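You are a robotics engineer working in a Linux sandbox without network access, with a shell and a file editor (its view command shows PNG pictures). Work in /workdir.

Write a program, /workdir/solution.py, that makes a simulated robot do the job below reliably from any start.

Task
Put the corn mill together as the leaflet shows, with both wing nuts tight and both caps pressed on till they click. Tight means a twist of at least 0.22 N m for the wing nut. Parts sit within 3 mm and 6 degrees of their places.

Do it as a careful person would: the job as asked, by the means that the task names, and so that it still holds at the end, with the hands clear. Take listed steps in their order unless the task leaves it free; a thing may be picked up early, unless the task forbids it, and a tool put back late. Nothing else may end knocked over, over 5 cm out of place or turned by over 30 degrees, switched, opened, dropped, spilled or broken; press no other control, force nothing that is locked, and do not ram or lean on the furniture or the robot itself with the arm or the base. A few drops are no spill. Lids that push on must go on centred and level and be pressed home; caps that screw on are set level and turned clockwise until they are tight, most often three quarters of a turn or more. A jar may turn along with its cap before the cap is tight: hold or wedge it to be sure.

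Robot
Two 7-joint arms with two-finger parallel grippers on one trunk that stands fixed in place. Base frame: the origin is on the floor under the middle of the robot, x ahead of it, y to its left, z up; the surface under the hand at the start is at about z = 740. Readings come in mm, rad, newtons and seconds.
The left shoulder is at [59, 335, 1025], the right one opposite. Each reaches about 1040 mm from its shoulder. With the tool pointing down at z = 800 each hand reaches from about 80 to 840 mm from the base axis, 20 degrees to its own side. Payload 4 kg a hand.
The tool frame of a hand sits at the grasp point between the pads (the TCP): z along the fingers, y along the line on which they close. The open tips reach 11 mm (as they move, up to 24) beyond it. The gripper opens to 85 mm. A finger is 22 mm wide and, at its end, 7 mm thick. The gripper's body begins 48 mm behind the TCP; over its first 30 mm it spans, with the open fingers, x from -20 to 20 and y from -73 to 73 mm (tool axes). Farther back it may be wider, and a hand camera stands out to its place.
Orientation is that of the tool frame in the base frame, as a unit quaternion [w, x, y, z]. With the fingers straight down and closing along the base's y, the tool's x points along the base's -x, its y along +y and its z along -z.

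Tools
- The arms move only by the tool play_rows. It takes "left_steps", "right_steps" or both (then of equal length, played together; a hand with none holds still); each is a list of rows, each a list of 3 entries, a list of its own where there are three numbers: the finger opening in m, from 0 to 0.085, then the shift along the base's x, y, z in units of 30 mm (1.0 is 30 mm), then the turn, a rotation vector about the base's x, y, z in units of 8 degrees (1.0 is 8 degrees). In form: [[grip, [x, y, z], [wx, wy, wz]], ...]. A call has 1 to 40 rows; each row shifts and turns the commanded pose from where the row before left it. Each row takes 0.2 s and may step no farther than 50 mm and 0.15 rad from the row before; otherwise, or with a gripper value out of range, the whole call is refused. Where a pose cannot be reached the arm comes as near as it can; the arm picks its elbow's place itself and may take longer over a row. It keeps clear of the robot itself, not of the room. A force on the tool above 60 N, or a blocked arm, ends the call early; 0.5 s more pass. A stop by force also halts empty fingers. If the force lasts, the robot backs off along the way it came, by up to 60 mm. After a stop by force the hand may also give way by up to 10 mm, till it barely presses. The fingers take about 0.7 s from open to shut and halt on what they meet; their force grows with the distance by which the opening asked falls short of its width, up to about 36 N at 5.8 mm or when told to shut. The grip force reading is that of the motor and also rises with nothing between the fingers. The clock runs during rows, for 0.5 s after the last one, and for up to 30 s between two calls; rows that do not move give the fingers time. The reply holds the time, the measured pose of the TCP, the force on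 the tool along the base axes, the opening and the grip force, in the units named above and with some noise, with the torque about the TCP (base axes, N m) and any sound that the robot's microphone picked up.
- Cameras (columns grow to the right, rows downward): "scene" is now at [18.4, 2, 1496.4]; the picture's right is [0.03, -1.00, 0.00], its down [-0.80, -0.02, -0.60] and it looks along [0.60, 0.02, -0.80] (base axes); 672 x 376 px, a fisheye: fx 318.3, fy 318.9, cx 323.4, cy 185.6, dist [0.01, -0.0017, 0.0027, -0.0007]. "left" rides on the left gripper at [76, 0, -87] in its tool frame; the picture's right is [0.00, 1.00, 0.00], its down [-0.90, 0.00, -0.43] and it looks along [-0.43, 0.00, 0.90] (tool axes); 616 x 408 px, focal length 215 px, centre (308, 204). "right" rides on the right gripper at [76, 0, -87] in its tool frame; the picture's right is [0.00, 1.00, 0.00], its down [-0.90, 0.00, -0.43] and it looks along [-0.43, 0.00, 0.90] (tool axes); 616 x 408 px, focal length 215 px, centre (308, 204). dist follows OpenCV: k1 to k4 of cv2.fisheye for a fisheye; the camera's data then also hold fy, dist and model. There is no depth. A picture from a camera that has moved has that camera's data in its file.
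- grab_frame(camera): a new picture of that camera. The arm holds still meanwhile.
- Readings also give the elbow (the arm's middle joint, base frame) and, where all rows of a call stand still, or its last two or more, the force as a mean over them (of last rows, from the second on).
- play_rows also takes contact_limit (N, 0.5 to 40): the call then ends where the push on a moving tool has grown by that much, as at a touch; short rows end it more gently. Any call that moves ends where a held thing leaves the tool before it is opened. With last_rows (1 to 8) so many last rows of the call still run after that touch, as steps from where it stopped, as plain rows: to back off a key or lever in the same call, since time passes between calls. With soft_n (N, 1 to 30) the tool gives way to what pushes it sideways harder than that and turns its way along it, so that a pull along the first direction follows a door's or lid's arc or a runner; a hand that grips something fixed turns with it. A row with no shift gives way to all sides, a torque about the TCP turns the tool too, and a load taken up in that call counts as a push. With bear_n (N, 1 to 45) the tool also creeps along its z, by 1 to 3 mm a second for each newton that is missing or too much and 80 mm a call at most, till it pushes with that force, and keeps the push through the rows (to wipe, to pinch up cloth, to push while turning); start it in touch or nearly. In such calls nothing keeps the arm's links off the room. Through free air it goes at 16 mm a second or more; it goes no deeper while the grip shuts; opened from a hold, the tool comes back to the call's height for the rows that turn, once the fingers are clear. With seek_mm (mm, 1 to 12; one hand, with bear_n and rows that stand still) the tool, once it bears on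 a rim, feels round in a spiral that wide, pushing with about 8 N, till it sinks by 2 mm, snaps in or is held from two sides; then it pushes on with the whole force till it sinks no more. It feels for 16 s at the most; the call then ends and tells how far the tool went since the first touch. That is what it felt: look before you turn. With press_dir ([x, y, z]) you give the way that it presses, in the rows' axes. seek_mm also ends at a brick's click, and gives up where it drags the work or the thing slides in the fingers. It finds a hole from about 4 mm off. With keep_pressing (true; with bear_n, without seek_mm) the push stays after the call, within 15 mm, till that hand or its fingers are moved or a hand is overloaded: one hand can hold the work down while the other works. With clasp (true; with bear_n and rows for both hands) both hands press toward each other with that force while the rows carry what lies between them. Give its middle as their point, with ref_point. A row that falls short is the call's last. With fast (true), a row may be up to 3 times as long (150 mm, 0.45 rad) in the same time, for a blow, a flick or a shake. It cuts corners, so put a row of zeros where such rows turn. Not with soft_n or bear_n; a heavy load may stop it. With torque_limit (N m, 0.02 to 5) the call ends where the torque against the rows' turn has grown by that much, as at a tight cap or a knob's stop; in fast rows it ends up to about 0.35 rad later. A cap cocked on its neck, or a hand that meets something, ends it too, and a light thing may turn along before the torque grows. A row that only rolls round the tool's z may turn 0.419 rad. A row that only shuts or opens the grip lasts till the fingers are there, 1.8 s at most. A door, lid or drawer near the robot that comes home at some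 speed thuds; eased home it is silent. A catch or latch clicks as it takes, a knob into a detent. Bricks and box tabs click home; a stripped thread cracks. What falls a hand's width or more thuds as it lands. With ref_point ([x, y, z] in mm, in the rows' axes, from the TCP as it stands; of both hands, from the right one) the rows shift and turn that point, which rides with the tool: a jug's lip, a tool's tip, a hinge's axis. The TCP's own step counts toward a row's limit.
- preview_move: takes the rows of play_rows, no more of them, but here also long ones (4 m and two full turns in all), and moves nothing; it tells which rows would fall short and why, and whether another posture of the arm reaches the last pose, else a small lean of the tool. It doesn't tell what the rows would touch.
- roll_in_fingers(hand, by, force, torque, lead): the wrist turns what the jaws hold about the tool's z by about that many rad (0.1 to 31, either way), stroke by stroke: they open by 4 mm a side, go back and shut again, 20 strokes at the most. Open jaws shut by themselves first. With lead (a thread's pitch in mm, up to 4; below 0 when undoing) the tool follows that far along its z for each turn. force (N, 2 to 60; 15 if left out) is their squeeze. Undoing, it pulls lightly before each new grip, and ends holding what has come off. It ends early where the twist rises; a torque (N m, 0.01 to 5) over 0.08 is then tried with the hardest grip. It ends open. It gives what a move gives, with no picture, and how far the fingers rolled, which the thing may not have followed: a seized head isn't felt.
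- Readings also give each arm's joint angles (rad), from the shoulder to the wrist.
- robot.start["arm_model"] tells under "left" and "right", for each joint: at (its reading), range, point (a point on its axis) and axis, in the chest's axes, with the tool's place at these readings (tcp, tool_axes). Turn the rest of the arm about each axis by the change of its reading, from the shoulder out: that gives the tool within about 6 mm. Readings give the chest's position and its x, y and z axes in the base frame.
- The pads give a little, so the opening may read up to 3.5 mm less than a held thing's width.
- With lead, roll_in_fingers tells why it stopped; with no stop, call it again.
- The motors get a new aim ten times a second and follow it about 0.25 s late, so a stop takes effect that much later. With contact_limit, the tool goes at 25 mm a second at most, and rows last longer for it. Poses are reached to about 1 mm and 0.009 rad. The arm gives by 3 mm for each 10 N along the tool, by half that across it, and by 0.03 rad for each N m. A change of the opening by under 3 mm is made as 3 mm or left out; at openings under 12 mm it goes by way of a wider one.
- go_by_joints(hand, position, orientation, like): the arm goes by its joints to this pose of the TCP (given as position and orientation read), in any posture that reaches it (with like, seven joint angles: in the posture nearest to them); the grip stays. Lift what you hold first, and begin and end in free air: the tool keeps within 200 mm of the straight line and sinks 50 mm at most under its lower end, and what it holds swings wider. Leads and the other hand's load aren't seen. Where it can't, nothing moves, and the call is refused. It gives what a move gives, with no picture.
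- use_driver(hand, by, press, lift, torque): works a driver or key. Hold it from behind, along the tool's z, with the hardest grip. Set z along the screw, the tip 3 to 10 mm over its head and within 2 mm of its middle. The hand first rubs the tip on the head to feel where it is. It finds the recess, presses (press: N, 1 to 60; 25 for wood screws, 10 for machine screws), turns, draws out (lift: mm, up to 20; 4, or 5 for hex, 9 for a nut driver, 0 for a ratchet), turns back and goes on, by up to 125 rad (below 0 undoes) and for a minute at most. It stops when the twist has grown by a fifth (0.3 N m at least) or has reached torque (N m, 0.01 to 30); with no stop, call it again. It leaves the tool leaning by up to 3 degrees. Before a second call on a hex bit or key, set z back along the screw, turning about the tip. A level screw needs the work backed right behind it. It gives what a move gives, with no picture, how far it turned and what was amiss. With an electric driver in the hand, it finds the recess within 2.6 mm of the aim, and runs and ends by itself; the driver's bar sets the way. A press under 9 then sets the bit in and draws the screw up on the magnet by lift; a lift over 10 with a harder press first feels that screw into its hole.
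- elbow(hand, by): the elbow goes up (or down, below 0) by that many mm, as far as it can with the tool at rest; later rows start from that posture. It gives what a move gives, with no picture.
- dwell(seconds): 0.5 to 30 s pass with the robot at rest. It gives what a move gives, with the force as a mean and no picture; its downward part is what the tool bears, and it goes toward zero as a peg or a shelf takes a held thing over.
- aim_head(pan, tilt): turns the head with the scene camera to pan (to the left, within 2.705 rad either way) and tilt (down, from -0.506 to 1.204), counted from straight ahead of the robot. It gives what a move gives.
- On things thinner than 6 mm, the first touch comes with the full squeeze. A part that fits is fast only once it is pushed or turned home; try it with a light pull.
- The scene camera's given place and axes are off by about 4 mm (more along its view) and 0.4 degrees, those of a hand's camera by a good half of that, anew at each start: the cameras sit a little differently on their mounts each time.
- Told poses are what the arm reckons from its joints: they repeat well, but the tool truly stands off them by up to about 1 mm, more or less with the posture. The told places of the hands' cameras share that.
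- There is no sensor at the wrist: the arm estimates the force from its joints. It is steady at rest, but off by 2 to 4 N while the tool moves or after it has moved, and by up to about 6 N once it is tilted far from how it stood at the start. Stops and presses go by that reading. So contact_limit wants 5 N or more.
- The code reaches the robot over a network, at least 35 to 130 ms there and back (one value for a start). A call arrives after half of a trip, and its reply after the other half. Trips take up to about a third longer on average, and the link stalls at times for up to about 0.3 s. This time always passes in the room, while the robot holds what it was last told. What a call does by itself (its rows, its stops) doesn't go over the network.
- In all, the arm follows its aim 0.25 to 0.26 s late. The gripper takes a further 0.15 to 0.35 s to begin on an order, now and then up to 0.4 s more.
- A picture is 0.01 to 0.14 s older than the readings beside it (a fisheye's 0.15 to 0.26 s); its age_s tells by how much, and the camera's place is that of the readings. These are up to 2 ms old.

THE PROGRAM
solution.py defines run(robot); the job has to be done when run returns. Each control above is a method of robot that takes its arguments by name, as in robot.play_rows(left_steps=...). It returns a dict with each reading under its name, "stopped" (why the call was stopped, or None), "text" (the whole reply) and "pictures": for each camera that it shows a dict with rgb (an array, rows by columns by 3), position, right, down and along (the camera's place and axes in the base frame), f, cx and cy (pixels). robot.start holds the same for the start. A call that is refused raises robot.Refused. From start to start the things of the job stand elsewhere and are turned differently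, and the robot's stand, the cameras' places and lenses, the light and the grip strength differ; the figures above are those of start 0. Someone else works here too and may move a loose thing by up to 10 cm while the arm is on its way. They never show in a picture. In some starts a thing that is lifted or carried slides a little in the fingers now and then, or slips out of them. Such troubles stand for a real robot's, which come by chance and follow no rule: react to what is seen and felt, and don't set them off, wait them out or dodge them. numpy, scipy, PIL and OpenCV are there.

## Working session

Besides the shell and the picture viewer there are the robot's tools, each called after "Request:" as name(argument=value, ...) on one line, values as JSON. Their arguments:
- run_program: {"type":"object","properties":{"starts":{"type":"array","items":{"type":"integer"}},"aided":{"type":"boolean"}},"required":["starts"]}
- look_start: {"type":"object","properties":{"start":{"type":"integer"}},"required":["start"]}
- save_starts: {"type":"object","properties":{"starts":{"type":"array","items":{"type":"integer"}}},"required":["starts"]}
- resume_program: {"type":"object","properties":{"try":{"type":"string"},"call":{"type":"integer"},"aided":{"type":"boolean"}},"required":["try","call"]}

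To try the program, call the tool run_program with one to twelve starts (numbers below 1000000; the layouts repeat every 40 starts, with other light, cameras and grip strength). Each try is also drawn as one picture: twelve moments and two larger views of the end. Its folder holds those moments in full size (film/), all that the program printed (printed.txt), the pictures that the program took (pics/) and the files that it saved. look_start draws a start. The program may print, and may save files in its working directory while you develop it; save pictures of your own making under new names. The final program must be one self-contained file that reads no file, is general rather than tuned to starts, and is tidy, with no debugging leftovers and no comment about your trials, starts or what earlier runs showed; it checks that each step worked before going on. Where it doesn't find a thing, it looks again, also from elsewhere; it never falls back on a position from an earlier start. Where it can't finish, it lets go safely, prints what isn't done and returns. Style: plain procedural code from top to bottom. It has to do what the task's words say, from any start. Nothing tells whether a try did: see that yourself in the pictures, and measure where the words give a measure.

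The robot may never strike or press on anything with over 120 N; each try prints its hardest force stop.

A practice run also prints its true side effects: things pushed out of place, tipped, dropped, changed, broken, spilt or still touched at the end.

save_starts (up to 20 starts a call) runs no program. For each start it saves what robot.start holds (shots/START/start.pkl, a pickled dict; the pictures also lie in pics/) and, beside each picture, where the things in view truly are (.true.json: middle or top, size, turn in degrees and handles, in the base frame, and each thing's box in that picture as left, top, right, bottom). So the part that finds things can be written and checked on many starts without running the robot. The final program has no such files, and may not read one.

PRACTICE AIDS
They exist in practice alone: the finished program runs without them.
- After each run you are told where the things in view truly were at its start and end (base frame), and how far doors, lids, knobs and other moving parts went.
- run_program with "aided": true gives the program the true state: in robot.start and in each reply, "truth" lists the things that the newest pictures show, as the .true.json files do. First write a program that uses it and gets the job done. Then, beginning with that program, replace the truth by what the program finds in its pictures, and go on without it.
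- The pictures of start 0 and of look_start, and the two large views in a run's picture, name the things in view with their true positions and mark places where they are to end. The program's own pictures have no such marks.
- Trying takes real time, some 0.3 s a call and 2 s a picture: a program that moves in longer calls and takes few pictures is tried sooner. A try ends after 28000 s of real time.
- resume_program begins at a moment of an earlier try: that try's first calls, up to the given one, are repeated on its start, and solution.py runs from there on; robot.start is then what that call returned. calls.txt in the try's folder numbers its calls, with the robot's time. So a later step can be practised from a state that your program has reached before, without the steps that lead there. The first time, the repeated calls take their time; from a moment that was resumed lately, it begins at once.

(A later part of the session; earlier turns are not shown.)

```bash
cd /workdir/dev; cat src/30_find.py
```

```text
# ---------------------------------------------------------------- finding the parts

# raised: height of its foot over the mat; period: the turn after which it looks the same
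# (0 if round); usual: the match of a true fit; circles: telling ones, as (radius, height).
Look = collections.namedtuple('Look', 'count colour raised period usual circles')
LOOKS = {
    'base': Look(1, 'red', 0, 180, 0.65, [(23, 22), (40, 15)]),
    'bridge': Look(1, 'red', 7, 180, 0.75, [(7.3, 10), (16, 10)]),
    'crank': Look(1, 'red', 0, 360, 0.65, [(11, 22)]),
    'pan': Look(1, None, 0, 0, 0.65, [(75, 36), (24.6, 2)]),
    'hopper': Look(1, None, 0, 0, 0.65, [(51, 60), (29, 5)]),
    'runner stone': Look(1, None, 0, 180, 0.65, [(50, 23.5), (21.2, 38)]),
    'bed stone': Look(1, None, 0, 0, 0.7, [(50, 23.5), (7.3, 38)]),
    'tube': Look(2, 'black', 0, 0, 0.7, [(9, 122), (9, 60)]),
    'worm': Look(1, 'green', 0, 0, 0.53, [(10, 28)]),
    'blue cap': Look(1, 'blue', 0, 0, 0.7, [(7.1, 8)]),
    'black cap': Look(1, 'black', 0, 0, 0.78, [(10, 8)]),
    'grip': Look(1, 'brown', 0, 0, 0.68, [(12, 44)]),
    'bush': Look(2, 'brown', 0, 0, 0.66, [(11, 20)]),
    'wing nut': Look(2, 'brown', 0, 180, 0.48, [(8.2, 11)]),
    'spindle': Look(1, None, 0, 90, 0.4, []),
    'washer': Look(2, None, 7, 0, 0.58, [(8, 1.6), (4.3, 1.6)]),
}

# The rolls at which a part comes to rest when it has fallen over.
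ROLLS = {'wing nut': (90, 128), 'bush': (72, 90, 180), 'worm': (90,), 'grip': (90,),
         'black cap': (90,), 'blue cap': (90,), 'tube': (90,), 'spindle': (90,)}

# Which of the mat's fixtures are made for which parts: the first places to look at.
HOLDERS = {'bridge': [(20, -170)], 'washer': [(200, -170), (250, -170)],
           'tube': [(230, 50), (285, 50)], 'spindle': [(170, 50)],
           'bush': [(-85, -110), (-35, -110)], 'worm': [(20, -110)], 'grip': [(335, 50)]}
MAT_CLOUD = np.vstack([contour(shape, shape['z'][1], 2, 300)[0] for shape in SHAPES['mat'] + SHAPES['fixtures']])
CELL = 2.0
FAIR, SURE = 0.55, 0.85
METALS = ('bush', 'wing nut')
SLENDER = ('spindle', 'tube')
CAPS = ('black cap', 'blue cap')
SMALL = ('bush', 'worm', 'wing nut', 'grip', *CAPS)


def colour_map(view, colour):
    """From 0 to 1, how much each pixel has the colour; the bright pixels count as white."""
    if colour not in view['fields']:
        rgb = np.float32(view['rgb']) / 16
        pixels = rgb[::4, ::4].reshape(-1, 3)
        pixels = pixels[pixels.max(1) < 250]
        white = np.median(pixels[pixels.sum(1) >= np.percentile(pixels.sum(1), 75)], 0)
        r, g, b = cv2.split(np.log((rgb + 8) / (white + 8)))
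        margin = {'red': lambda: np.minimum(r - 2 * g + b, r - g) - 0.2,
                  'brown': lambda: np.minimum(np.minimum(g - b - 0.2, r - g + 0.05), 2 * g - b - r + 0.25),
                  'green': lambda: np.minimum(g - r - 0.15, g - b),
                  'blue': lambda: np.minimum(b - g - 0.22, g - r),
                  'black': lambda: (cv2.morphologyEx(r, cv2.MORPH_BLACKHAT, np.ones((71, 71))) - 0.6) / 3
                  }[colour]()
        view['fields'][colour] = packed(np.clip(margin / 0.15, 0, 1))
    return view['fields'][colour]


def colour_share(view, kind, frame, others=()):
    """How much of the part's place in the picture has its colour."""
    points = apply(frame, HULLS[kind][::len(HULLS[kind]) // 60 + 1] * 0.8)
    points = points[in_sight(view, points, others)]
    return sample(colour_map(view, LOOKS[kind].colour), project(view, points)).sum() / max(len(points), 5)


def likeness(views, kind, frame, others=()):
    """About 1 where the pictures show the part at this pose; glare may hide a metal's colour."""
    score = match(views, kind, frame, others) / LOOKS[kind].usual
    if LOOKS[kind].colour:
        least = 0.7 if kind in METALS else 0.2
        score *= min(1.0, least + 2 * max(colour_share(view, kind, frame, others) for view in views))
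    return score


def outlook(view, points):
    """How well a view is placed to show points: near, from above and past the hand."""
    pixels, to_eye = project(view, points), view['camera'][:3, 3] - points
    free = in_frame(view, pixels) & ((pixels[..., 1] < 245) | (view['tool'] is None))
    return free * (view['focal'][0] * to_eye[..., 2] / length(to_eye) ** 2) ** 2


def best_views(views, kind, place, roll=0):
    ends = np.array([place, place + (10 if roll else HEIGHTS[kind]) * UP])
    return sorted(views, key=lambda view: -outlook(view, ends).min())[:3 if LOOKS[kind].circles else 5]


def slender_places(views, kind, region, roll):
    """The places in region (x0, y0, x1, y1), best first, with a thin part's flanks."""
    fits = []
    for place in itertools.product(*(np.arange(region[i] + 25, region[i + 2], 60) for i in (0, 1)), [MAT]):
        near = best_views(views, kind, np.array(place), roll)
        frame = resting(kind, place, MAT, roll)
        frame = search(near, kind, frame, 30, 3, range(0, 180, 4)) if roll else search(near, kind, frame, 30, 2)
        fits.append((likeness(near, kind, frame), np.r_[middle_of(kind, frame)[:2], MAT]))
    return [place for _, place in sorted(fits, key=lambda fit: -fit[0])]


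def circle_score(view, kind, radius, plane):
    """For a grid of middles, how well a view shows a level circle with the part's colour."""
    pixels = project(view, plane)
    reach = int(radius / CELL) + 3
    v, u = np.mgrid[-reach:reach + 1, -reach:reach + 1]
    ring = np.exp(-(np.hypot(u, v) - radius / CELL) ** 2 / 1.2)
    kernel = ring / ring.sum() * np.exp(2j * np.arctan2(v, u))
    field = edge_directions(contrast_image(sample(view['rgb'], pixels)))
    score = cv2.filter2D(field[..., 0], -1, kernel.real) + cv2.filter2D(field[..., 1], -1, kernel.imag)
    if not LOOKS[kind].colour:
        return score
    side = round(0.85 * radius / CELL) * 2 + 1
    share = cv2.blur(sample(colour_map(view, LOOKS[kind].colour), pixels), (side, side))
    return (score + 0.3) * (share + (0.4 if kind in METALS else 0.1))


def circle_scores(views, kind, feet):
    """For a grid of places, how well the pictures show the part's circles and colour there."""
    total, weights = np.zeros(feet.shape[:2]), np.full(feet.shape[:2], 0.03)
    for view, (radius, height) in itertools.product(views, LOOKS[kind].circles):
        eye = view['camera'][:3, 3]
        near = abs(feet[0, :, 1] - eye[1]) < eye[2] - MAT
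        if near.any():
            plane = feet[:, near] + height * UP
            weight = outlook(view, plane)
            total[:, near] += weight * circle_score(view, kind, radius, plane)
            weights[:, near] += weight
    return total / weights


def colour_scores(views, kind, feet):
    """For a grid of places, how much the pictures show the part's colour just over them."""
    plane = feet + 8 * UP
    weights = [outlook(view, plane) for view in views]
    shares = [sample(colour_map(view, LOOKS[kind].colour), project(view, plane)) for view in views]
    return cv2.GaussianBlur(np.sum(np.multiply(weights, shares), 0) / (sum(weights) + 0.03), (0, 0), 3)


def peak_places(views, kind, region, scores):
    """The places in region (x0, y0, x1, y1), best first, that get the highest scores."""
    x, y = np.mgrid[region[0]:region[2]:CELL, region[1]:region[3]:CELL]
    feet = np.dstack([x, y, np.full_like(x, MAT + LOOKS[kind].raised)])
    score = np.maximum(scores(views, kind, feet), scores(views, kind, feet + (TABLE - MAT) * UP))
    peaks = (score == cv2.dilate(score, np.ones((11, 11)))) & (score > 0.04)
    return feet[peaks][np.argsort(-score[peaks])]


def depth_within(place, kind, frame):
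    """How far a place lies within a thing's footprint."""
    footprint = cv2.convexHull(np.float32(apply(frame, HULLS[kind])[:, :2]))
    return cv2.pointPolygonTest(footprint, (float(place[0]), float(place[1])), True)


def is_taken(place, known):
    return any(depth_within(place, *thing) > -4 and lowest(*thing) < max(place[2], MAT + 1) + 7 for thing in known)


def refine_resting(views, kind, frame, others, free=5.0, height=0.0):
    """Like refine, for a part that may shift by free and turn on what it rests on."""
    lying = is_lying(frame)
    turn = 2 * free if lying or LOOKS[kind].period else 0
    slack = [free, free, max(height, 0.5 * lying), 3 * lying, 0, turn]
    return refine(views, kind, frame, slack, others, pose(*middle_of(kind, frame), heading_of(frame)), (3, 2, 1.5))


def colour_search(views, kind, place, span):
    """The pose near place at which a long part covers most of its colour."""
    line = np.arange(-span, span + 0.01, 4)
    shifts = place + np.array([(x, y, 0) for x in line for y in line])
    hull = HULLS[kind][HULLS[kind][:, 2] < 35][::3] * [0.94, 0.8, 1]
    best = (-1.0, None)
    for yaw in range(0, LOOKS[kind].period, 4):
        points = apply(pose(yaw=yaw), hull) + shifts[:, None]
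        shares = sum(sample(colour_map(view, LOOKS[kind].colour), project(view, points)).mean(1) for view in views)
        if shares.max() > best[0]:
            best = (shares.max(), pose(*shifts[shares.argmax()], yaw))
    return best[1]


def hole_evidence(views, kind, frame):
    """Over 0 if views of the foot of a cap at this pose show its dark hole; on its side, under 0 if they show none."""
    rings = [apply(frame, contour(rod(radius, 0, 1), 0, 2)[0]) for radius in (1.3, 2.6, 0.65 * RADII[kind])]
    evidence, least = 0.0, -0.15 * (frame[2, 2] > -0.8)
    for view in views:
        facing = unit(frame[:3, 3] - view['camera'][:3, 3]) @ frame[:3, 2]
        if facing > 0.5 and in_sight(view, rings[-1], []).all():
            *inner, outer = (np.log(sample(view['rgb'], project(view, ring)).mean(1) + 0.05) for ring in rings)
            evidence += np.clip(np.percentile(outer, 20) - np.min(inner) - 0.15, least, 0.2)
    return evidence


def fit_near(views, kind, frame, turns, known):
    """The likeness and pose of a part that rests within a few mm of frame."""
    frame = refine_resting(views, kind, search(views, kind, frame, 8, 2, turns, known), known)
    if kind in CAPS:
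        ends = frame, refine_resting(views, kind, flipped(kind, frame), known)
        frame = max(ends, key=lambda end: hole_evidence(views, kind, end))
    return likeness(views, kind, frame, known), frame


def best_fit(fits):
    return max(fits, key=lambda fit: fit[0])


def is_over(fixtures, place, margin):
    """If a place in the mat's frame is over one of the fixtures, or nearly."""
    return any(abs(place[0] - x) < long / 2 + margin and abs(place[1] - y) < wide / 2 + margin
               for x, y, long, wide, _ in fixtures)


def levels_at(kind, place, mat):
    """The heights at which a part may rest: on the mat or its rails, or on the table beside it."""
    depth = np.inf if mat is None else depth_within(place, 'mat', mat)
    railed = is_over(RAILS, apply(inverse(mat), place), 8) if kind == 'washer' else depth > 0
    return {level for level, possible in ((MAT, depth > -15), (MAT + LOOKS[kind].raised, railed),
                                          (TABLE, depth < 10)) if possible}


def fit_askew(views, kind, fit, known):
    """The better of a fit and the same part raised or tipped, as it is when it rests on something."""
    if is_lying(fit[1]):
        return fit
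    slack = [4, 4, 4, 6, 6, 6 * bool(LOOKS[kind].period)]
    frame = refine(views, kind, fit[1], slack, known, pose(*middle_of(kind, fit[1])), (5, 4, 3, 3, 2, 2, 1.5))
    lift = abs(apply(frame, HULLS[kind]) - apply(fit[1], HULLS[kind]))[:, 2].max()
    score = likeness(views, kind, frame, known)
    note('      askew', kind, fit[0], score, lift, frame)  # DBG
    return (score, frame) if lift > 2.5 and score > fit[0] + 0.15 and lowest(kind, frame) > TABLE - 2 else fit


def fit_resting(views, kind, place, known, mat, rolls=(0,)):
    """Like fit_near, for a part turned any way, on the mat or beside it."""
    fits = []
    for level, roll in itertools.product(levels_at(kind, place, mat), rolls):
        frame = resting(kind, place, level, roll)
        turns = range(0, 360 if roll % 180 else LOOKS[kind].period or 1, 4 if roll and kind in SLENDER else 15)
        if RADII[kind] > 90:
            frame, turns = colour_search(views[:2], kind, frame[:3, 3], 52), (-4, -2, 0, 2, 4)
            frame = search(views, kind, frame, 30, 3, turns, known)
        fits.append(fit_near(views, kind, frame, turns, known))
    return best_fit(fits)


def identify(views, kind, place, known, mat, rolls):
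    """Like fit_resting, with a likeness of 0 where another kind of part fits better."""
    views = best_views(views, kind, place, rolls[0])
    score, frame = fit_resting(views, kind, place, known, mat, rolls)
    rivals = [other for other in LOOKS if other != kind and LOOKS[other].colour == LOOKS[kind].colour == 'brown']
    if score > FAIR and any(fit_resting(views, other, place, known, mat)[0] > score for other in rivals):
        return 0.0, frame
    return score, frame


def is_open_ground(kind, place):
    """If a place in the mat's frame is on the table, and off the fixtures and pictures that look like the part."""
    alike = FIXTURES[len(RAILS):] if kind == 'washer' else [SOCKET]
    behind = 150 if kind in ('spindle', 'washer') else 250
    return HULLS['mat'][:, 1].min() - 40 < place[1] < behind and not is_over(alike, place, 2)


def likely_places(views, kind, region, mat, roll):
    """Places in region (x0, y0, x1, y1) to try, best first, each with a credit for how usual it is."""
    if mat is not None and not roll:
        for holder in HOLDERS.get(kind, []):
            x, y, z = apply(mat, [*holder, 0])
            if region[0] < x < region[2] and region[1] < y < region[3]:
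                yield np.array([x, y, z]), 0.2
    if kind in SLENDER and (roll or not LOOKS[kind].circles):
        places = slender_places(views, kind, region, roll)
    else:
        places = peak_places(views, kind, region, colour_scores if roll else circle_scores)
    for place in places:
        if mat is None or is_open_ground(kind, apply(inverse(mat), place)):
            yield place, -0.1 if roll else 0.0


def distinct_fits(kind, fits, count):
    """The best count of the fits that are not in each other's way."""
    chosen = []
    for score, frame in sorted(fits, key=lambda fit: -fit[0]):
        if not is_taken(middle_of(kind, frame), [(kind, other) for _, other in chosen]):
            chosen.append((score, frame))
    return chosen[:count]


def find_parts(views, kind, count, region, known, mat=None, fallen=()):
    """The fits of up to count parts of a kind, standing or at the fallen rolls, apart from known things."""
    fits = []
    for rolls in filter(None, [(0,), fallen]):
        places = (likely for likely in likely_places(views, kind, region, mat, rolls[0])
                  if not is_taken(likely[0], known))
        for place, credit in itertools.islice(places, count + (3 if rolls[0] else 7)):
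            score, frame = identify(views, kind, place, known, mat, rolls)
            note('   try', kind, place[:2], round(score, 2), frame)  # DBG
            if score > FAIR and not is_taken(middle_of(kind, frame), known):
                fits = distinct_fits(kind, [*fits, (score + credit, frame)], count)
            if len(fits) == count and fits[-1][0] > SURE:
                return fits
    return fits
```

```bash
cd /workdir/runs; ls 045_start25 | head -5; cat ../dev/sl; for d in 045_start25; do echo $d; grep -n "black cap" $d/log*.txt | cut -c1-200 | head -40;  done
```

```text
arm.txt
calls.txt
ck0.pkl
ck0h.pkl
ck1.pkl
#!/bin/bash
# sl RUN 'start pattern' lines
awk "/$2/{p=1} p" /workdir/runs/$1/log.txt | grep -v "inf None\|try \|askew\|measured\|on guide${X:+\|$X}" | sed 's/; the commanded.*//; s/stopped in row \([0-9]*\) ([a-z]* hand): the /STOP\1 /; s/ on the tool changed by.*//; s/ tilt 0.0//g' | cut -c1-${W:-150} | head -${3:-40}
045_start25
31:   try black cap [678.45 -49.5 ] 0.97 <677.9 -49.8 740.0 yaw 0.0 tilt 0.0>
32:found black cap 0.9702 <677.9 -49.8 740.0 yaw 0.0 tilt 0.0> [ 13.35 146.44 -2.5 ]
465:== step 16 black cap call 620 t 1191
466:   plan black cap 7.66 (right 20.8 177.4 0 0 40.8) <531.6 -29.3 932.0 yaw -47.7 tilt 0.0>
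467:   sight black cap [150] 0.83 [0.65] <678.0 -50.2 740.0 yaw 0.0 tilt 0.0> [ 0.11 -0.35 0. ]
468:   sight black cap [150, 151] 0.78 [0.64 0.57] <677.7 -50.1 755.0 yaw 180.0 tilt 180.0> [-0.24 0.07 15. ]
469:   plan black cap inf None None
470:   plan black cap inf None None
471:   plan black cap inf None None
472:   plan black cap inf None None
473:   plan black cap inf None None
474:   plan black cap inf None None
475:   plan black cap inf None None
476:   plan black cap inf None None
477:   plan black cap inf None None
478:   plan black cap inf None None
479:   plan black cap inf None None
480:   plan black cap inf None None
481:   plan black cap inf None None
482:   plan black cap inf None None
483:   plan black cap 14.53 (right 20.8 90 38 0 40.8) <372.3 -15.3 760.1 yaw 0.0 tilt 90.0>
484:   plan black cap inf None None
485:   plan black cap inf None None
486:   plan black cap inf None None
487:   plan black cap inf None None
488:   plan black cap inf None None
489:   plan black cap inf None None
490:   plan black cap inf None None
491:   plan black cap inf None None
492:   plan black cap inf None None
493:   plan black cap inf None None
494:   plan black cap inf None None
495:   plan black cap inf None None
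496:   plan black cap inf None None
497:   plan black cap inf None None
498:   plan black cap inf None None
499:   plan black cap inf None None
500:   plan black cap inf None None
501:   plan black cap 15.17 (right 20.8 270 -45 0 40.8) <386.0 -171.0 760.1 yaw 180.0 tilt 90.0>
502:   plan black cap inf None None
```

```bash
cd /workdir/dev; cat src/50_survey.py src/55_seek.py
```

```text
# ---------------------------------------------------------------- looking round

def things_of(job, kind):
    return [thing for thing in job['things'] if thing['kind'] == kind]


def look_at(job, hand, target, distance, yaws, slants=(10, 20, 30)):
    """A list with a view of target from the first easy pose, empty if there is none."""
    tools = [eye_pose(target, distance, SIDES[hand] * yaw, lean, slant)
             for yaw in yaws for slant in slants for lean in (0, -15, 15, -30, 30)
             if -30 < slant - lean - CAMERA_LEAN < 1]
    cloud = obstacles(job)
    tools = [tool for tool in tools if tool[2, 3] > MAT + 0.62 * distance and clearance(cloud, tool, 85) > 25]
    costs = [strain(job['arms'][hand], tool) + 0.05 * i for i, tool in enumerate(tools)]
    if min(costs, default=np.inf) == np.inf:
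        return []
    use_hand(job, hand)
    goal = tools[np.argmin(costs)]
    travel(job, hand, goal, None if job['loads'][hand] else 85.0)
    return [photograph(job, hand)] if length((tool_now(job, hand) - goal)[:3, 3]) < 60 else []


def look_round(job, target, distance):
    """Views of a point of the mill, slantwise from two sides that are about at a right angle."""
    views, side = [], 45
    for hand, _ in itertools.product(hands_in_turn(job), range(2)):
        if len(views) < 2:
            side = (yaw_of(views[0]['tool']) if views else side) + 90
            yaws = SIDES[hand] * (side + np.array([0, 180, -20, 160, 20, 200]))
            views += look_at(job, hand, target, distance, yaws, (40, 25))
    if not views:
        raise Trouble('no hand gets a view of the mill')
    return views


def facing_robot(frame):
    """Of a pose and its half turn, the one whose x points to the robot's right."""
    return frame @ pose(yaw=180 * (yaw_of(frame) > 0))


def find_base(job, views):
    """The base's rough pose from the views, or from new ones of the head's camera."""
    for pan in (0.15, -0.3, 0.6, None):
        for _, frame in find_parts(views, 'base', 1, (250, -450, 950, 550), []):
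            return facing_robot(frame)
        if pan is not None:
            ask(job, 'aim_head', pan=pan, tilt=0.95)
            views.append(make_view(ask(job, 'grab_frame', camera='scene')['pictures']['scene']))
    raise Trouble('the base of the mill is not in sight')


def look_over(job, hand):
    """Views of a hand's half of the mat; the base, seen from all round, corrects the camera's mount."""
    base = job['base']
    for _ in range(3):
        middle, wide, close = base['pose'][:3, 3], [], []
        for x, y in ((-150, 400), (40, 400), (40, 220), (-150, 220)):
            wide += look_at(job, hand, middle + [x, y * SIDES[hand], 0], 330, range(180, 0, -30))
        for yaw in (270, 180, 90, 0):
            close += look_at(job, hand, middle - [20, 0, 0], 330, yaw + np.array([0, 20, -20, 40]), (15, 5, 25, -5))
        if not close:
            break
        frame = facing_robot(fit_resting(close, 'base', middle, [], None)[1])
        mount, base['pose'] = fit_mount(wide + close, 'base', frame)
        views = [dict(view, camera=view['camera'] @ mount) for view in wide + close]
        matches = [match([view], 'base', base['pose']) for view in views]
        note('mount', hand, mount[:3, 3], turn_between(np.eye(4), mount), base['pose'], np.array(matches))  # DBG
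        if min(matches) > 0.3:
            job['mounts'][hand] = mount
            return views
        park(job, hand)
        base['pose'] = find_base(job, [])
    raise Trouble('the base of the mill cannot be measured')


def around(place, span):
    return (*(place[:2] - span), *(place[:2] + span))


def find_mat(views, base):
    frame = search(views[::2], 'mat', base, 120, 4, np.arange(-30, 30.1, 1.5), blur=2)
    return refine(views, 'mat', frame, [5, 5, 0, 0, 0, 2], reaches=(7, 5, 4, 3, 2, 2))


def find_loose_parts(job, views):
    for thing in job['things'][1:]:
        thing['pose'] = None
    outline = apply(job['mat'], HULLS['mat'])[:, :2]
    region = (*(outline.min(0) - 90), *(outline.max(0) + 90))
    for kind in list(LOOKS)[1:]:
        fallen = () if kind in SLENDER else ROLLS.get(kind)
        fits = find_parts(views, kind, LOOKS[kind].count, region, known_things(job), job['mat'], fallen)
        for thing, (_, frame) in zip(things_of(job, kind), fits):
            thing['pose'] = frame
            note('found', kind, _, frame, middle_of(kind, inverse(job['mat']) @ frame))  # DBG


def on_holders(job, mat):
    """How many parts stand on their holders if the mat has this pose."""
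    return sum(length((inverse(mat) @ frame)[:2, 3] - holder) < 4
               for kind, frame in known_things(job) for holder in HOLDERS.get(kind, []))


def survey(job):
    """Finds the base, calibrates the hand cameras on it and finds the loose parts."""
    job['things'] = [{'kind': kind, 'pose': None, 'fitted': kind == 'base',
                      'seat': None, 'last place': None, 'confirmed': False, 'misses': []}
                     for kind, look in LOOKS.items() for _ in range(look.count)]
    job['base'] = job['things'][0]
    pictures = job['robot'].start['pictures']
    views = [make_view(pictures['scene']), *(make_view(pictures[hand], tool_now(job, hand)) for hand in SIDES)]
    job['base']['pose'] = find_base(job, views)
    job['mat'] = find_mat(views, job['base']['pose'])
    choose_rests(job)
    views = look_over(job, 'right') + look_over(job, 'left')
    job['mat'] = find_mat(views, job['base']['pose'])
    find_loose_parts(job, views)
    hints = [facing_robot(frame) @ inverse(pose(*HOLDERS[kind][0], frame[2, 3] - MAT))
             for kind, frame in known_things(job) if kind == 'bridge']
    mat = max([job['base']['pose'], *hints], key=lambda frame: on_holders(job, frame))
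    if on_holders(job, mat) > on_holders(job, job['mat']) + 2:
        note('MAT MOVED', job['mat'], mat)  # DBG
        job['mat'] = mat
        find_loose_parts(job, views)


# ---------------------------------------------------------------- looking for a lost part

def views_of(job, place, distance):
    """Views of a place from above and from three sides."""
    hands = sorted(SIDES, reverse=bool(place[1] < job['base']['pose'][1, 3]))
    views = []
    for hand, yaws in itertools.product(hands, ((180, 150, 210), (90, 60, 30), (270, 240, 0))):
        if hand == hands[0] or len(views) < 2:
            views += look_at(job, hand, place, distance, yaws) or look_at(job, hand, place, distance + 110, yaws)
    return views


def scene_of(job, *but):
    return [('mat', job['mat']), ('fixtures', job['mat']), *known_things(job, *but)]


def is_mirage(job, kind, place):
    """If what looks like a washer is rather a fixture, a picture or the top of a loose part."""
    loose = known_things(job, *fitted_things(job, *LOOKS))
    return kind == 'washer' and (is_taken(place, loose) or not is_open_ground(kind, apply(inverse(job['mat']), place)))


def with_strays(job, thing, views, place, span, fits):
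    """The fits of a part on the mat, together with those on its guide and on other things."""
    kind, seat, scene = thing['kind'], thing['seat'], scene_of(job)
    bare = [without_known(view, scene) for view in views]
    if seat is not None and length(seat[:2, 3] - place[:2]) < span:
        fits = [*fits, fit_on_guide(views, bare, kind, seat, scene[2:])]
        note('      on guide', *fits[-1])  # DBG
    if not fits or best_fit(fits)[0] < SURE:
        fits = fits + [(score - 0.1, frame) for score, frame in find_astray(views, bare, kind, place, span, scene)
                       if not is_mirage(job, kind, frame[:3, 3])]
    return fits


def showing(views, kind, frame, known):
    """How much of a part is in sight, all views together; the few edges of a hidden one would fit anywhere."""
    whole = max(len(visible_edges(view, kind, frame)) for view in views)
    return sum(len(visible_edges(view, kind, frame, known)) for view in views) / max(whole, 1)


def look_closer(job, thing, fit):
    """A part's fit anew, by views from close by."""
    kind, place, known = thing['kind'], middle_of(thing['kind'], fit[1]), known_things(job)
    views = views_of(job, place, 160 + RADII[kind] + HEIGHTS[kind] / 2)
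    if len(views) < 2:
        return min(fit[0], FAIR), fit[1]
    fit = fit_resting(views, kind, np.r_[place[:2], MAT], known, job['mat'], (0, *ROLLS.get(kind, ())))
    fits = [] if is_taken(middle_of(kind, fit[1]), known) else [fit]
    fits = with_strays(job, thing, views, place, 15 + max(RADII[kind], HEIGHTS[kind]) / 2, fits)
    fits = [(min(score, 0.8 * showing(views, kind, frame, known)), frame) for score, frame in fits]
    note('      closer', [view['n'] for view in views], *fit, *best_fit([(0.0, fit[1]), *fits]))  # DBG
    return best_fit([(0.0, fit[1]), *fits])


def seek_again(job, thing):
    """Looks for a part that is not where it was: round that place, then all over the mat."""
    kind, last, fits, tried = thing['kind'], thing['pose'], [], []
    if last is not None:
        lose_sight(thing)
    places = [apply(job['mat'], [x, y, 0]) for x in (380, 190, 0, -190, -380) for y in (-150, 40)]
    if thing['last place'] is not None:
        near = np.r_[thing['last place'][:2], MAT]
        places = [near, *sorted(places, key=lambda place: length(place - near))]
    for count, place in enumerate(places):
        views, guesses = views_of(job, place, 270 + HEIGHTS[kind]), []
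        if views:
            guesses = find_parts(views, kind, 1, around(place, 175), known_things(job), job['mat'], ROLLS.get(kind))
            guesses = distinct_fits(kind, with_strays(job, thing, views, place, 135, guesses), 2)
        note('   seek', kind, place, [view['n'] for view in views], *guesses)  # DBG
        for score, frame in guesses:
            least = max([FAIR - 0.1] + [fit[0] - 0.15 for fit in fits])
            if score > least and not is_taken(middle_of(kind, frame), tried):
                score, frame = look_closer(job, thing, (score, frame))
                missed = last is not None and is_taken(middle_of(kind, frame), [(kind, last)])
                fits.append((score - 0.05 * min(len(thing['misses']), 5) * missed, frame))
                tried.append((kind, frame))
        if fits and best_fit(fits)[0] > SURE - 0.1 - 0.02 * count:
            break
    if not fits or best_fit(fits)[0] < FAIR - 0.1:
        raise Trouble(f'the {kind} is not to be found')
    thing['pose'], thing['confirmed'] = best_fit(fits)[1], True
    if last is None or length(middle_of(kind, thing['pose']) - middle_of(kind, last)) > 4:
        thing['misses'] = []
```

```bash
cd /workdir/dev; cat src/60_pick.py
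```

```text
# ---------------------------------------------------------------- choosing a grasp

LEANS = (0, 10, -10, 20, -20, 30, -30, 38, -38)
STEEP_LEANS = (*LEANS, 25, 45, -45, -52, -59, -65)

# width: between the pads; low: of the finger tips over the part's foot; rim: how far from
# the axis a wall is gripped; yaws: the ways of gripping it, against its own yaw; skew:
# how far off these the pads still meet its hub; swing: how far it may have to be turned
# either way till its square fits; along: how far from its foot a fallen part is gripped,
# with low counted from what it lies on; give: how much closer the pads may come; x: where
# on a long part.
Hold = collections.namedtuple('Hold', 'width low rim yaws skew swing along leans give x',
                              defaults=(0, tuple(range(0, 360, 15)), 0, 0, 0, LEANS, 2.5, 0))
HOLDS = {
    'pan': Hold(3.2, 12, rim=74.5),
    'bed stone': Hold(26, 25.5, swing=50),
    'bush': Hold(22, 13),
    'spindle': Hold(6.9, 113.5, yaws=(0, 90, 180, 270)),
    'runner stone': Hold(55, 25.5, yaws=tuple(range(0, 360, 6)), swing=12),
    'worm': Hold(22, 8),
    'hopper': Hold(4.5, 45, rim=50.5),
    'tube': Hold(18, 96),
    'bridge': Hold(32, 0, yaws=(0, 180)),
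    'washer': Hold(16, -5, yaws=(0, 180), leans=LEANS[:5], give=3),
    'wing nut': Hold(16.8, 2, yaws=(0, 180), skew=18),
    'crank': Hold(22, 5, yaws=(0, 180), skew=14, swing=10),
    'black cap': Hold(20.8, 3),
    'grip': Hold(24, 20),
    'blue cap': Hold(14.4, 3),
}
# For a part that stands too near a peg: by the wing tips, or higher up.
SPARE_HOLDS = {'wing nut': [Hold(37, 6, yaws=(90, 270)), Hold(37, 11.2, yaws=(90, 270), leans=LEANS[:3])],
               'crank': [HOLDS['crank']._replace(low=12.5)], 'worm': [HOLDS['worm']._replace(low=18)]}
SELF_RIGHTING = ('wing nut', *CAPS)
FLAT_WASHER = Hold(16, -0.5, leans=(12, -12, 22, -22, 30, -30), give=3)
LEANING_WASHER = Hold(16, 0.3, yaws=(90, 270), along=0.8, leans=LEANS[:5], give=3)
COUNTERWEIGHT = Hold(31.5, 2.5, yaws=(90, 270), along=37, leans=(25, 30, 38, 45, -45, -52, -59), x=WEIGHT_X)
FALLEN_GRIPS = {'wing nut': (37, 16), 'bush': (22, 17), 'worm': (22, 18), 'grip': (24, 28), 'tube': (18, 104),
                'spindle': (9.8, 62), 'crank': (22, -1), 'black cap': (20.8, 13), 'blue cap': (14.4, 12)}
# These only serve to lay a part out in the open.
SPARE_GRIPS, SPARE_LEANS = {'tube': (61, 25), 'spindle': (100, 81, 45, 9)}, (0, 10, -10, 20, -20, -30, -38)

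# yaw: against the part's own; side: picks a bowl's wall, or an edge of the pads; gap: on the way in.
Grasp = collections.namedtuple('Grasp', 'hand hold yaw lean side gap')


def is_raised(kind, frame):
    """If it is a washer that lies on a rail, where the finger tips can reach under it."""
    return kind == 'washer' and abs(lowest(kind, frame) - MAT - LOOKS[kind].raised) < 3.5


def holds_of(kind, frame):
    """The holds that suit a part as it rests, the best first."""
    if kind == 'crank' and abs(frame[2, 2]) < 0.8:
        return [COUNTERWEIGHT]
    if is_lying(frame) and kind in FALLEN_GRIPS:
        width, along = FALLEN_GRIPS[kind]
        across = Hold(width, 1, yaws=(90, 270), along=along, leans=STEEP_LEANS)
        if kind in SLENDER:
            return [across, *(across._replace(along=along, leans=SPARE_LEANS) for along in SPARE_GRIPS[kind])]
        by_ends = Hold(HEIGHTS[kind], 1, yaws=(0, 180), along=HEIGHTS[kind] / 2, give=9 if kind == 'wing nut' else 2.5)
        return [across, by_ends] if kind in SMALL and abs(frame[2, 2]) < 0.5 else [across]
    if kind == 'washer' and not is_raised(kind, frame):
        return [FLAT_WASHER if frame[2, 2] > 0.96 else LEANING_WASHER]
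    return [HOLDS[kind], *SPARE_HOLDS.get(kind, [])]


def sides_of(kind, hold, lean):
    """A bowl is gripped by either wall, a small part also near an edge of the pads."""
    if hold.rim:
        return 1, -1
    if hold in (FLAT_WASHER, LEANING_WASHER):
        return (0, 1.2, -1.2) if hold.along else (1.75 * np.sign(lean) - lean / 39,)
    if kind not in (*SMALL, 'tube') or abs(lean) > 20:
        return 0,
    return (0, 1, -1, 1.6, -1.6) if hold.along and kind != 'wing nut' else (0, 1, -1)


def floor_of(kind, frame, hold):
    return lowest(kind, frame) if hold.along else frame[2, 3]


def hover_of(kind, frame, hold):
    """How far over its grasp the hand is clear of the part."""
    high = np.ptp(apply(frame, HULLS[kind])[:, 2]) if hold.along else HEIGHTS[kind]
    return min(high - hold.low + 14, hold.width + 20 if kind in SLENDER and hold.along else 58)


def grasp_pose(kind, frame, grasp, back=0.0):
    """The tool's pose for gripping a part that rests at frame, or that far back on its way in."""
    hold, yaw, lean = grasp.hold, heading_of(frame) + grasp.yaw, np.radians(grasp.lean)
    height = hold.low + 6 * np.cos(lean) + 11 * abs(np.sin(lean))
    if hold.along:
        x, y, z = apply(frame, [hold.x, 0, hold.along])
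        pads = pose(x, y, max(lowest(kind, frame) + height, z - 4), yaw)
    else:
        ahead, _, upward = apply(pose(yaw=-yaw), frame[:3, 2])
        pads = pose(*apply(frame, height * UP), yaw, np.degrees(np.arctan2(ahead, upward)))
    aside = [0, grasp.side * hold.rim, back] if hold.rim else [6 * grasp.side or 3.6 * np.sign(lean), 0, 0]
    tool = pads @ tool_pose(aside, 0, grasp.lean) @ pose(z=6 - tip_reach(hold.width))
    return tool if hold.rim else shifted(tool, back * UP)


def grasps_of(job, thing):
    """All ways to grip a part, each with a cost of its own, the cheapest first."""
    kind, frame, ways = thing['kind'], thing['pose'], []
    own, (x, y, upward) = heading_of(frame), frame[:3, 2]
    usual = np.degrees(np.arctan2(y, x)) if upward < 0.995 else yaw_of(job['mat']) + 90
    for rank, hold in enumerate(holds_of(kind, frame)):
        first = 0 if LOOKS[kind].period or hold.along or is_lying(frame) else usual - own
        for hand, yaw, skew in itertools.product(SIDES, hold.yaws, {-hold.skew, 0, hold.skew}):
            yaw += first + skew
            cost = 3 * rank + 0.4 * (hand != job['at work']) + abs(skew) / 10
            cost += 0 if hold.along else 10 * abs(frame[:3, 2] @ pose(yaw=own + yaw)[:3, 1])
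            cost += sum(3 * (abs(wrap(own + yaw - missed, period)) < 40)
                        for missed in thing['misses'] for period in (180, 360))
            for lean, margin in itertools.product(hold.leans, (20, 8)):
                more = (lean / 22) ** 2 + 20 / margin + 3 * (kind == 'spindle' and lean < 0)
                ways += [(cost + more + 2 * abs(side), Grasp(hand, hold, yaw, lean, side, hold.width + margin))
                         for side in sides_of(kind, hold, lean)]
    return sorted(ways)


def leaflet_cloud(job):
    """Points on the slope behind the mat where the leaflet may lean."""
    along, high = np.mgrid[-400:400:20, 0:280:20].reshape(2, -1)
    return apply(job['mat'], np.c_[along, 125 + 0.55 * high, high])


def surroundings(job, thing, place, level):
    """The points of the mat and of the other things that are near a place and over a level.

    A leaning spindle counts as upright, since a part that is threaded on it draws it so.
    """
    things = [(kind, pose(*frame[:3, 3], yaw_of(frame)) if kind == 'spindle' and not is_lying(frame) else frame)
              for kind, frame in known_things(job, thing)]
    cloud = np.vstack([apply(job['mat'], MAT_CLOUD), *(apply(frame, HULLS[kind]) for kind, frame in things)])
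    return cloud[(cloud[:, 2] > level) & (length(cloud[:, :2] - place[:2]) < 340)]


def pose_cost(job, hand, tool, lift, gaps, cloud):
    """How awkward it is to come straight down to a pose from lift above it; inf if impossible."""
    arm = job['arms'][hand]
    if hand_depths(tool, gaps[0])[2:].min() < MAT + 4 or not -67 < lean_of(tool) < 47:
        return np.inf
    cost = max(strain(arm, tool), strain(arm, shifted(tool, lift * UP)))
    if cost == np.inf:
        return cost
    room = min(clearance(cloud, shifted(tool, up * UP), gap) for gap in gaps for up in (0, 25, 60))
    if room < 0.5:
        return np.inf
    return cost + 12 / room + max(0, 20 - clearance(leaflet_cloud(job), tool, max(gaps))) / 6


def spins_of(kind, key):
    """The turns that a key allows (any, if it is 0), with their costs: the crank would have to be swung back."""
    return {spin: 10 + abs(wrap(spin)) / 30 if kind == 'crank' and spin else 0 for spin in range(0, 360, key or 15)}


def seat_cost(job, hand, hold, tool, seat, lift, cloud):
    """Like pose_cost, with room to turn the part to and fro on its seat."""
    tools = [turned(tool, turn * UP, seat[:3, 3]) for turn in {-hold.swing, 0, hold.swing}]
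    return max(pose_cost(job, hand, tool, lift, [hold.width, hold.width + 12], cloud) for tool in tools)


def cheapest(plans):
    return min(plans, key=lambda plan: plan[0])


def plan_grasp(job, thing, seat, spins, lift):
    """The cost, grasp and end pose of the easiest way to bring a part down from lift over seat, at one of the spins."""
    kind, frame = thing['kind'], thing['pose']
    hold = holds_of(kind, frame)[0]
    here, there = (surroundings(job, thing, place[:3, 3], floor_of(kind, place, hold) + max(hold.low - 1, 1)
                                - 5 * is_raised(kind, place)) for place in (frame, seat))
    if kind == 'crank':
        x, _, z = HULLS[kind].T
        here = np.vstack([here, apply(frame, HULLS[kind][(z > 25 * (not hold.x)) & (abs(x - hold.x) > 17)])])
    ends = [(turned(seat, spin * UP, middle_of(kind, seat)), cost) for spin, cost in spins.items()]
    best, placing = (np.inf, None, None), {}
    for picking, grasp in grasps_of(job, thing):
        if picking >= best[0]:
            break
        hand, tool = grasp.hand, grasp_pose(kind, frame, grasp)
        hover = hover_of(kind, frame, grasp.hold) if grasp.hold.along else 60
        picking += pose_cost(job, hand, tool, hover, [grasp.hold.width, grasp.gap], here)
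        for end, cost in ends if picking < best[0] else []:
            final = end @ inverse(frame) @ tool
            floor = lowest(kind, end) - 6 * is_raised(kind, end)
            if grasp.hold.along and grasp.side and hand_depths(final, grasp.hold.width)[0] < floor:
                continue
            name = (hand, grasp.hold, grasp.side, round(yaw_of(final) / 3), round(lean_of(final) / 2))
            if name not in placing:
                placing[name] = seat_cost(job, hand, grasp.hold, final, end, lift, there)
            cost += picking + placing[name] + abs(wrap(yaw_of(final) - yaw_of(tool))) / 900
            if cost < best[0]:
                best = (cost, grasp, end)
    note('   plan', kind, best[0], best[1] and best[1]._replace(hold=best[1].hold.width), best[2])  # DBG
    return best


# ---------------------------------------------------------------- picking a part

def with_hole_as_seen(cap, views, frame):
    """A cap's pose with the hole at the end where it has shown plainly; the hand's shade may hide it later."""
    if max(hole_evidence([view], cap['kind'], frame) for view in views) > 0.12:
        cap['hole'] = frame[:3, 3]
    other = flipped(cap['kind'], frame)
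    return other if 'hole' in cap and length(other[:3, 3] - cap['hole']) < 3 else frame


def sight(job, thing, views):
    """Measures a loose part anew, with two views also how it rests; tells if it is still there."""
    kind, known = thing['kind'], known_things(job, thing)
    lying = is_lying(thing['pose'])
    fit = fit_near(views, kind, thing['pose'], (-4, 0, 4) if LOOKS[kind].period or lying else (0,), known)
    if len(views) > 1:
        fits = [fit_askew(views, kind, fit, known)]
        if lying or fits[0][0] < SURE:
            rolls = (0, *ROLLS.get(kind, ()))
            score, frame = fit_resting(views, kind, middle_of(kind, fit[1]), known, job['mat'], rolls)
            fits.append((score - 0.1, frame))
        fit = best_fit(fits)
    matches = [match([view], kind, fit[1], known) for view in views]
    note('   sight', kind, [view['n'] for view in views], round(fit[0], 2), np.array(matches), fit[1], (fit[1] - thing['pose'])[:3, 3])  # DBG
    if fit[0] < (FAIR if len(views) > 1 else 0.7 * FAIR) or matches[-1] < 0.3 * matches[0]:
        return thing['confirmed']
    thing['pose'] = with_hole_as_seen(thing, views, fit[1]) if kind in CAPS else fit[1]
    return True


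def side_look(job, hand, tool, gap, offsets):
    """A free pose higher up than the given one, and to its side by one of the offsets."""
    arm, cloud = job['arms'][hand], obstacles(job)
    tools = [within_reach(arm, shifted(tool, up * UP + offset * tool[:3, 1]))
             for up in (60, 100, 140, 180) for offset in offsets]
    costs = [min(strain(arm, trial), 50) + trial[2, 3] / 30
             + max(0, 25 - clearance(cloud, trial, gap, job['loads'][hand])) ** 2 / 5 for trial in tools]
    return tools[np.argmin(costs)]


def is_holding(job, hand, hold):
    return hold.width - hold.give < gap_now(job, hand) < hold.width + 3


def approach(job, thing, grasp, hover):
    """Brings the hand over a part, looking at it on the way; tells if it rests as was planned for."""
    kind, hand, planned, views = thing['kind'], grasp.hand, thing['pose'], []
    offset = 75 + HEIGHTS[kind] / 2 * (not is_lying(planned))
    for _ in range(2):
        tool = grasp_pose(kind, thing['pose'], grasp, hover)
        goal = tool if views else side_look(job, hand, tool, grasp.gap, (offset, -offset))
        if not travel(job, hand, goal, grasp.gap) and (views or not travel(job, hand, tool, grasp.gap)):
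            thing['misses'].append(yaw_of(tool))
            return False
        views.append(photograph(job, hand))
        if not sight(job, thing, views):
            seek_again(job, thing)
            return False
        if length(turn_between(planned, thing['pose'])) > 12:
            return False
    return length(middle_of(kind, thing['pose']) - middle_of(kind, planned)) < 6


def gripped_pose(job, thing, view):
    """Where a part is once the pads have shut on it and set it square."""
    kind, frame, tool = thing['kind'], thing['pose'], view['tool']
    axis, closing = frame[:3, 2], tool[:3, 1]
    endwise = (axis @ closing) * closing
    square = np.degrees(np.cross(axis, unit(max(endwise, axis - endwise, key=length))))
    frame = turned(frame, square, apply(tool, [0, 0, 18]))
    frame = refine_resting([view], kind, frame, known_things(job, thing), 1.7)
    if kind == 'spindle':
        frame = turned(frame, wrap(yaw_of(tool) - heading_of(frame), 90) * UP, apply(frame, 121 * UP))
    return frame


def wings_rolled(frame):
    """A wing nut's pose once pads that shut on its wing tips have turned it and met its hub."""
    rolled = frame @ pose(yaw=90)
    return shifted(rolled, (lowest('wing nut', frame) - lowest('wing nut', rolled)) * UP)


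def take_load(job, hand, thing, hold, frame):
    thing.update({'hold': hold, 'held': inverse(tool_now(job, hand)) @ frame, 'taken from': frame, 'slid': 0.0})
    job['loads'][hand] = thing


def nip(job, thing, grasp):
    """Shuts the pads' low corners on a flat washer, anew if they ride up over it."""
    kind, hand = thing['kind'], grasp.hand
    for _ in range(5):
        for gap in (24, 18.5, 15, 11.5):
            bear(job, hand, 6, still_rows(gap, 4), keep_pressing=True)
        note('   nip', gap_now(job, hand))  # DBG
        if is_holding(job, hand, grasp.hold):
            return
        rise(job, hand, 25)
        set_grip(job, hand, grasp.gap)
        score, frame = fit_near([photograph(job, hand)], kind, thing['pose'], (0,), known_things(job, thing))
        note('   left', DBG['n'], score, frame)  # DBG
        if score < FAIR or length((frame - thing['pose'])[:3, 3]) > 5:
            return
        thing['pose'] = frame
        descend(job, hand, grasp_pose(kind, frame, grasp))


def pick(job, thing, grasp):
    """Takes a part; tells if it has it, or if that has to be tried again."""
    kind, hand, hold = thing['kind'], grasp.hand, grasp.hold
    use_hand(job, hand)
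    hover = hover_of(kind, thing['pose'], hold)
    if not approach(job, thing, grasp, hover):
        return False
    tool = grasp_pose(kind, thing['pose'], grasp)
    move(job, hand, grasp_pose(kind, thing['pose'], grasp, hover))
    if descend(job, hand, tool):
        rise(job, hand, 1.5)
    thing['confirmed'] = False
    if length((tool_now(job, hand) - tool)[:3, 3]) < (9 if hold.along else 4.5):
        if hold == FLAT_WASHER:
            nip(job, thing, grasp)
        else:
            set_grip(job, hand, 0.0)
    if kind == 'wing nut' and hold.width > 30 and is_holding(job, hand, HOLDS[kind]):
        hold, thing['pose'] = hold._replace(width=HOLDS[kind].width), wings_rolled(thing['pose'])
    if not is_holding(job, hand, hold):
        note('   missed', kind, gap_now(job, hand), tool_now(job, hand)[:3, 3] - tool[:3, 3], photograph(job, hand)['n'])  # DBG
        thing['misses'].append(yaw_of(tool))
        set_grip(job, hand, max(grasp.gap, gap_now(job, hand)))
        rise(job, hand, hover)
        if len(thing['misses']) % 2 == 0:
            seek_again(job, thing)
        return False
    view = photograph(job, hand)
    frame = gripped_pose(job, thing, view)
    note('   gripped', kind, view['n'], gap_now(job, hand), 'moved', (frame - thing['pose'])[:3, 3], 'held', (inverse(view['tool']) @ frame)[:3, 3], round(match([view], kind, frame), 2))  # DBG
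    take_load(job, hand, thing, hold, frame)
    rise(job, hand, 40, 8)
    if not is_holding(job, hand, hold):
        lose_load(job, hand)
    return True


def let_go(job, hand, back):
    """Opens the fingers a little and draws the hand straight up by back."""
    thing, job['loads'][hand] = job['loads'][hand], None
    set_grip(job, hand, thing['hold'].width + 12)
    rise(job, hand, back)


def set_down(job, hand, goal):
    """Sets the held part down at a pose on the mat."""
    thing = job['loads'][hand]
    if not travel(job, hand, shifted(goal @ inverse(thing['held']), 40 * UP)):
        raise Trouble(f"the {thing['kind']} cannot be set down")
    follow_load(job, hand, photograph(job, hand))
    descend(job, hand, shifted(goal @ inverse(thing['held']), -(1.5 + thing['slid']) * UP))
    if thing['kind'] not in SMALL and thing['pose'][2, 3] > goal[2, 3] + 3:
        bear(job, hand, 8, seek_mm=4)
    let_go(job, hand, 50)
    thing['pose'] = goal


def free_spots(job, kind):
    """Four places on the mat with room for a part, far from other things and near the mill; rails for a washer."""
    if kind == 'washer':
        rails = [apply(job['mat'], [x, y, high]) for x, y, _, _, high in RAILS[::-1]]
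        return [place for place in rails if not loose_near(job, place, 5)]
    reach, foot = (45, 0) if kind in ('crank', 'bridge') else (RADII[kind], RADII[kind])
    clouds = [(obstacles(job)[::3], reach), (apply(job['mat'], MAT_CLOUD)[::3], foot)]
    known, costs = known_things(job), {}
    for x, y in itertools.product(range(-400, 401, 20), range(-180, 61, 20)):
        place = apply(job['mat'], [x, y, 0])
        room = min((length((cloud - place)[:, :2]) - 0.4 * (cloud[:, 2] - MAT)).min() - own for cloud, own in clouds)
        room = min(room, length(place - job['base']['pose'][:3, 3]) - RADII['pan'] - reach - 20)
        if room > 8 + min(HEIGHTS[kind] / 3, 20) and not is_taken(place, known):
            costs[tuple(place)] = np.hypot(x, y + 120) / 15 - min(room, 30 + HEIGHTS[kind] / 3)
    spots = []
    for place in map(np.array, sorted(costs, key=costs.get)):
        if all(length(place - spot) > 110 for spot in spots):
            spots.append(place)
    return spots[:4]


def better_rests(kind, frame):
    """The rolls, best first, at which a part can be put down, each with its key for spins."""
    if kind != 'spindle':
        yield 0, 0
    if is_lying(frame) and kind != 'washer':
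        if kind in SELF_RIGHTING:
            yield 25, 0
        yield 90, 45 if kind == 'spindle' else 180
        yield roll_of(frame), 180


def plan_turning(job, thing, goal, spins, lift):
    """Like plan_grasp; a part on its head can be tipped toward any side, a lying one with two like ends either way."""
    kind, frame, plans = thing['kind'], thing['pose'], []
    on_head = frame[2, 2] < -0.95 and goal[2, 2] < 0.5 and not LOOKS[kind].period
    frames = [frame @ pose(yaw=turn) for turn in range(0, 360, 30 if on_head else 360)]
    if kind in TWO_ENDED and frame[2, 2] < 0.2:
        frames.append(flipped(kind, frame))
    for thing['pose'] in frames:
        plans.append((*plan_grasp(job, thing, goal, spins, lift), thing['pose']))
    *plan, thing['pose'] = cheapest(plans)
    return plan


def onward_cost(job, thing, frame):
    """What it would cost to bring a spindle that lies at frame to its seat; other parts are stood up first."""
    if thing['kind'] != 'spindle' or thing['seat'] is None:
        return 0
    return plan_grasp(job, dict(thing, pose=frame, misses=[]), thing['seat'], spins_of('spindle', 90), 45)[0] / 2


def free_spins(job, thing, goal, key):
    """Like spins_of, for a part that is put down at goal and has to keep clear of the others."""
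    kind, cloud = thing['kind'], surroundings(job, thing, goal[:3, 3], lowest(thing['kind'], goal) + 1)
    ends = {spin: turned(goal, spin * UP, middle_of(kind, goal)) for spin in spins_of(kind, key)}
    return {spin: onward_cost(job, thing, end) for spin, end in ends.items()
            if part_distance(kind, apply(inverse(end), cloud)).min() > 7}


def plan_laying_out(job, thing):
    """The cost, grasp, goal, first pose and spot for standing a part in the open, or else for laying it there."""
    kind, plans = thing['kind'], [(np.inf, None, None, thing['pose'], None)]
    rests = enumerate(better_rests(kind, thing['pose']))
    for (rank, (roll, key)), spot in itertools.product(rests, free_spots(job, kind)):
        if cheapest(plans)[0] > 10 + 4 * rank:
            goal = resting(kind, spot, spot[2], roll)
            cost, grasp, goal = plan_turning(job, thing, goal, free_spins(job, thing, goal, key), 50)
            plans.append((cost + 4 * rank, grasp, goal, thing['pose'], spot))
    return cheapest(plans)


def lay_out(job, thing):
    """Stands a part in the open, or lays it so that it can be stood up next; tells if there is a way to."""
    _, grasp, goal, thing['pose'], spot = plan_laying_out(job, thing)
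    if grasp and pick(job, thing, grasp):
        goal = goal if thing['hold'] == grasp.hold else goal @ pose(yaw=90)
        set_down(job, grasp.hand, goal)
        thing['misses'] = []
        if not is_lying(goal):
            thing['pose'] = pose(*spot, heading_of(goal))
    return grasp is not None


def loose_near(job, place, reach):
    """The loose parts that come within reach of a place, the nearest first."""
    loose = [thing for thing in job['things'] if not thing['fitted'] and thing['pose'] is not None]
    depths = [depth_within(place, thing['kind'], thing['pose']) for thing in loose]
    return [loose[i] for i in np.argsort(depths)[::-1] if depths[i] > -reach]


def shove_pose(job, thing, way, yaw, lean):
    """The pose that has the shut finger tips behind a part, or on top of a washer, to push it one way."""
    kind, frame = thing['kind'], thing['pose']
    middle = middle_of(kind, frame)
    if kind == 'washer':
        return tool_pose(middle + 5 * way + UP, yaw, lean) @ pose(x=-11 * np.sign(lean), z=-24)
    points = apply(frame, HULLS[kind]) - middle
    behind = middle + ((points[abs(points @ np.cross(UP, way)) < 12] @ way).min() - 15) * way
    level = lowest(kind, frame) + min(HEIGHTS[kind] / 5, 4)
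    if depth_within(behind, 'mat', job['mat']) > -14:
        level = max(level, MAT + 2)
    tool = tool_pose(behind, yaw, lean) @ pose(z=-24)
    return shifted(tool, (level - hand_depths(tool, 0)[0]) * UP)


def plan_shove(job, thing, far):
    """The cost, hand, first pose and way for pushing a part that far."""
    kind, frame, plans = thing['kind'], thing['pose'], [(np.inf, None, None, None)]
    middle = middle_of(kind, frame)
    cloud = surroundings(job, thing, middle, lowest(kind, frame) + 1)
    with_part = cloud if kind == 'washer' else np.vstack([cloud, apply(frame, HULLS[kind])])
    for heading in range(0, 360, 15):
        way = pose(yaw=heading)[:3, 0]
        rooms = [part_distance(kind, apply(inverse(frame), cloud - gone * way)).min(initial=30)
                 for gone in np.linspace(0, far, 6)]
        if min(rooms) < min(rooms[0], 0) - 1 or apply(inverse(job['mat']), middle + far * way)[1] < -195:
            continue
        for hand, yaw, lean in itertools.product(SIDES, range(0, 360, 90), (0, 25, -25, -40)):
            tool = shove_pose(job, thing, way, heading + yaw, lean)
            cost = pose_cost(job, hand, tool, 40, [0], with_part) + abs(lean) / 20 - rooms[-1] / 3
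            if cost < cheapest(plans)[0]:
                plans.append((cost + pose_cost(job, hand, shifted(tool, far * way), 40, [0], cloud), hand, tool, way))
    return cheapest(plans)


def shove(job, thing):
    """Pushes a part that the fingers cannot get round toward the open."""
    _, hand, tool, way = plan_shove(job, thing, 35)
    note('   shove', thing['kind'], _, hand, tool, way)  # DBG
    if not hand:
        return
    use_hand(job, hand)
    if travel(job, hand, shifted(tool, 40 * UP), 0.0):
        blocked = descend(job, hand, tool)
        if thing['kind'] == 'washer':
            bear(job, hand, 6, keep_pressing=True)
            bear(job, hand, 6, rows_along([shifted(tool, gone * way) for gone in range(0, 41, 5)], 0.0))
        elif not blocked:
            move(job, hand, shifted(tool, 40 * way), 5, contact_limit=12)
        rise(job, hand, 40)


def rearrange(job, thing):
    """Makes a part easier to take by laying it out, or else one of its neighbours."""
    others = [other for other in loose_near(job, middle_of(thing['kind'], thing['pose']), 110) if other is not thing]
    if not any(lay_out(job, mover) for mover in [thing, *others]):
        shove(job, thing)
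        lose_sight(thing)
        raise Trouble(f"no hand can bring the {thing['kind']} to its place")


def clear_round_mill(job):
    """Lays out the parts that stand where the pan is to go, or too near for the fingers."""
    for _ in range(5):
        middle = job['base']['pose'][:3, 3]
        near = [thing for thing in loose_near(job, middle, RADII['pan'] + 18) if thing['kind'] in SMALL]
        if not any(lay_out(job, thing) for thing in near + loose_near(job, middle, RADII['pan'] + 5)):
            return
```

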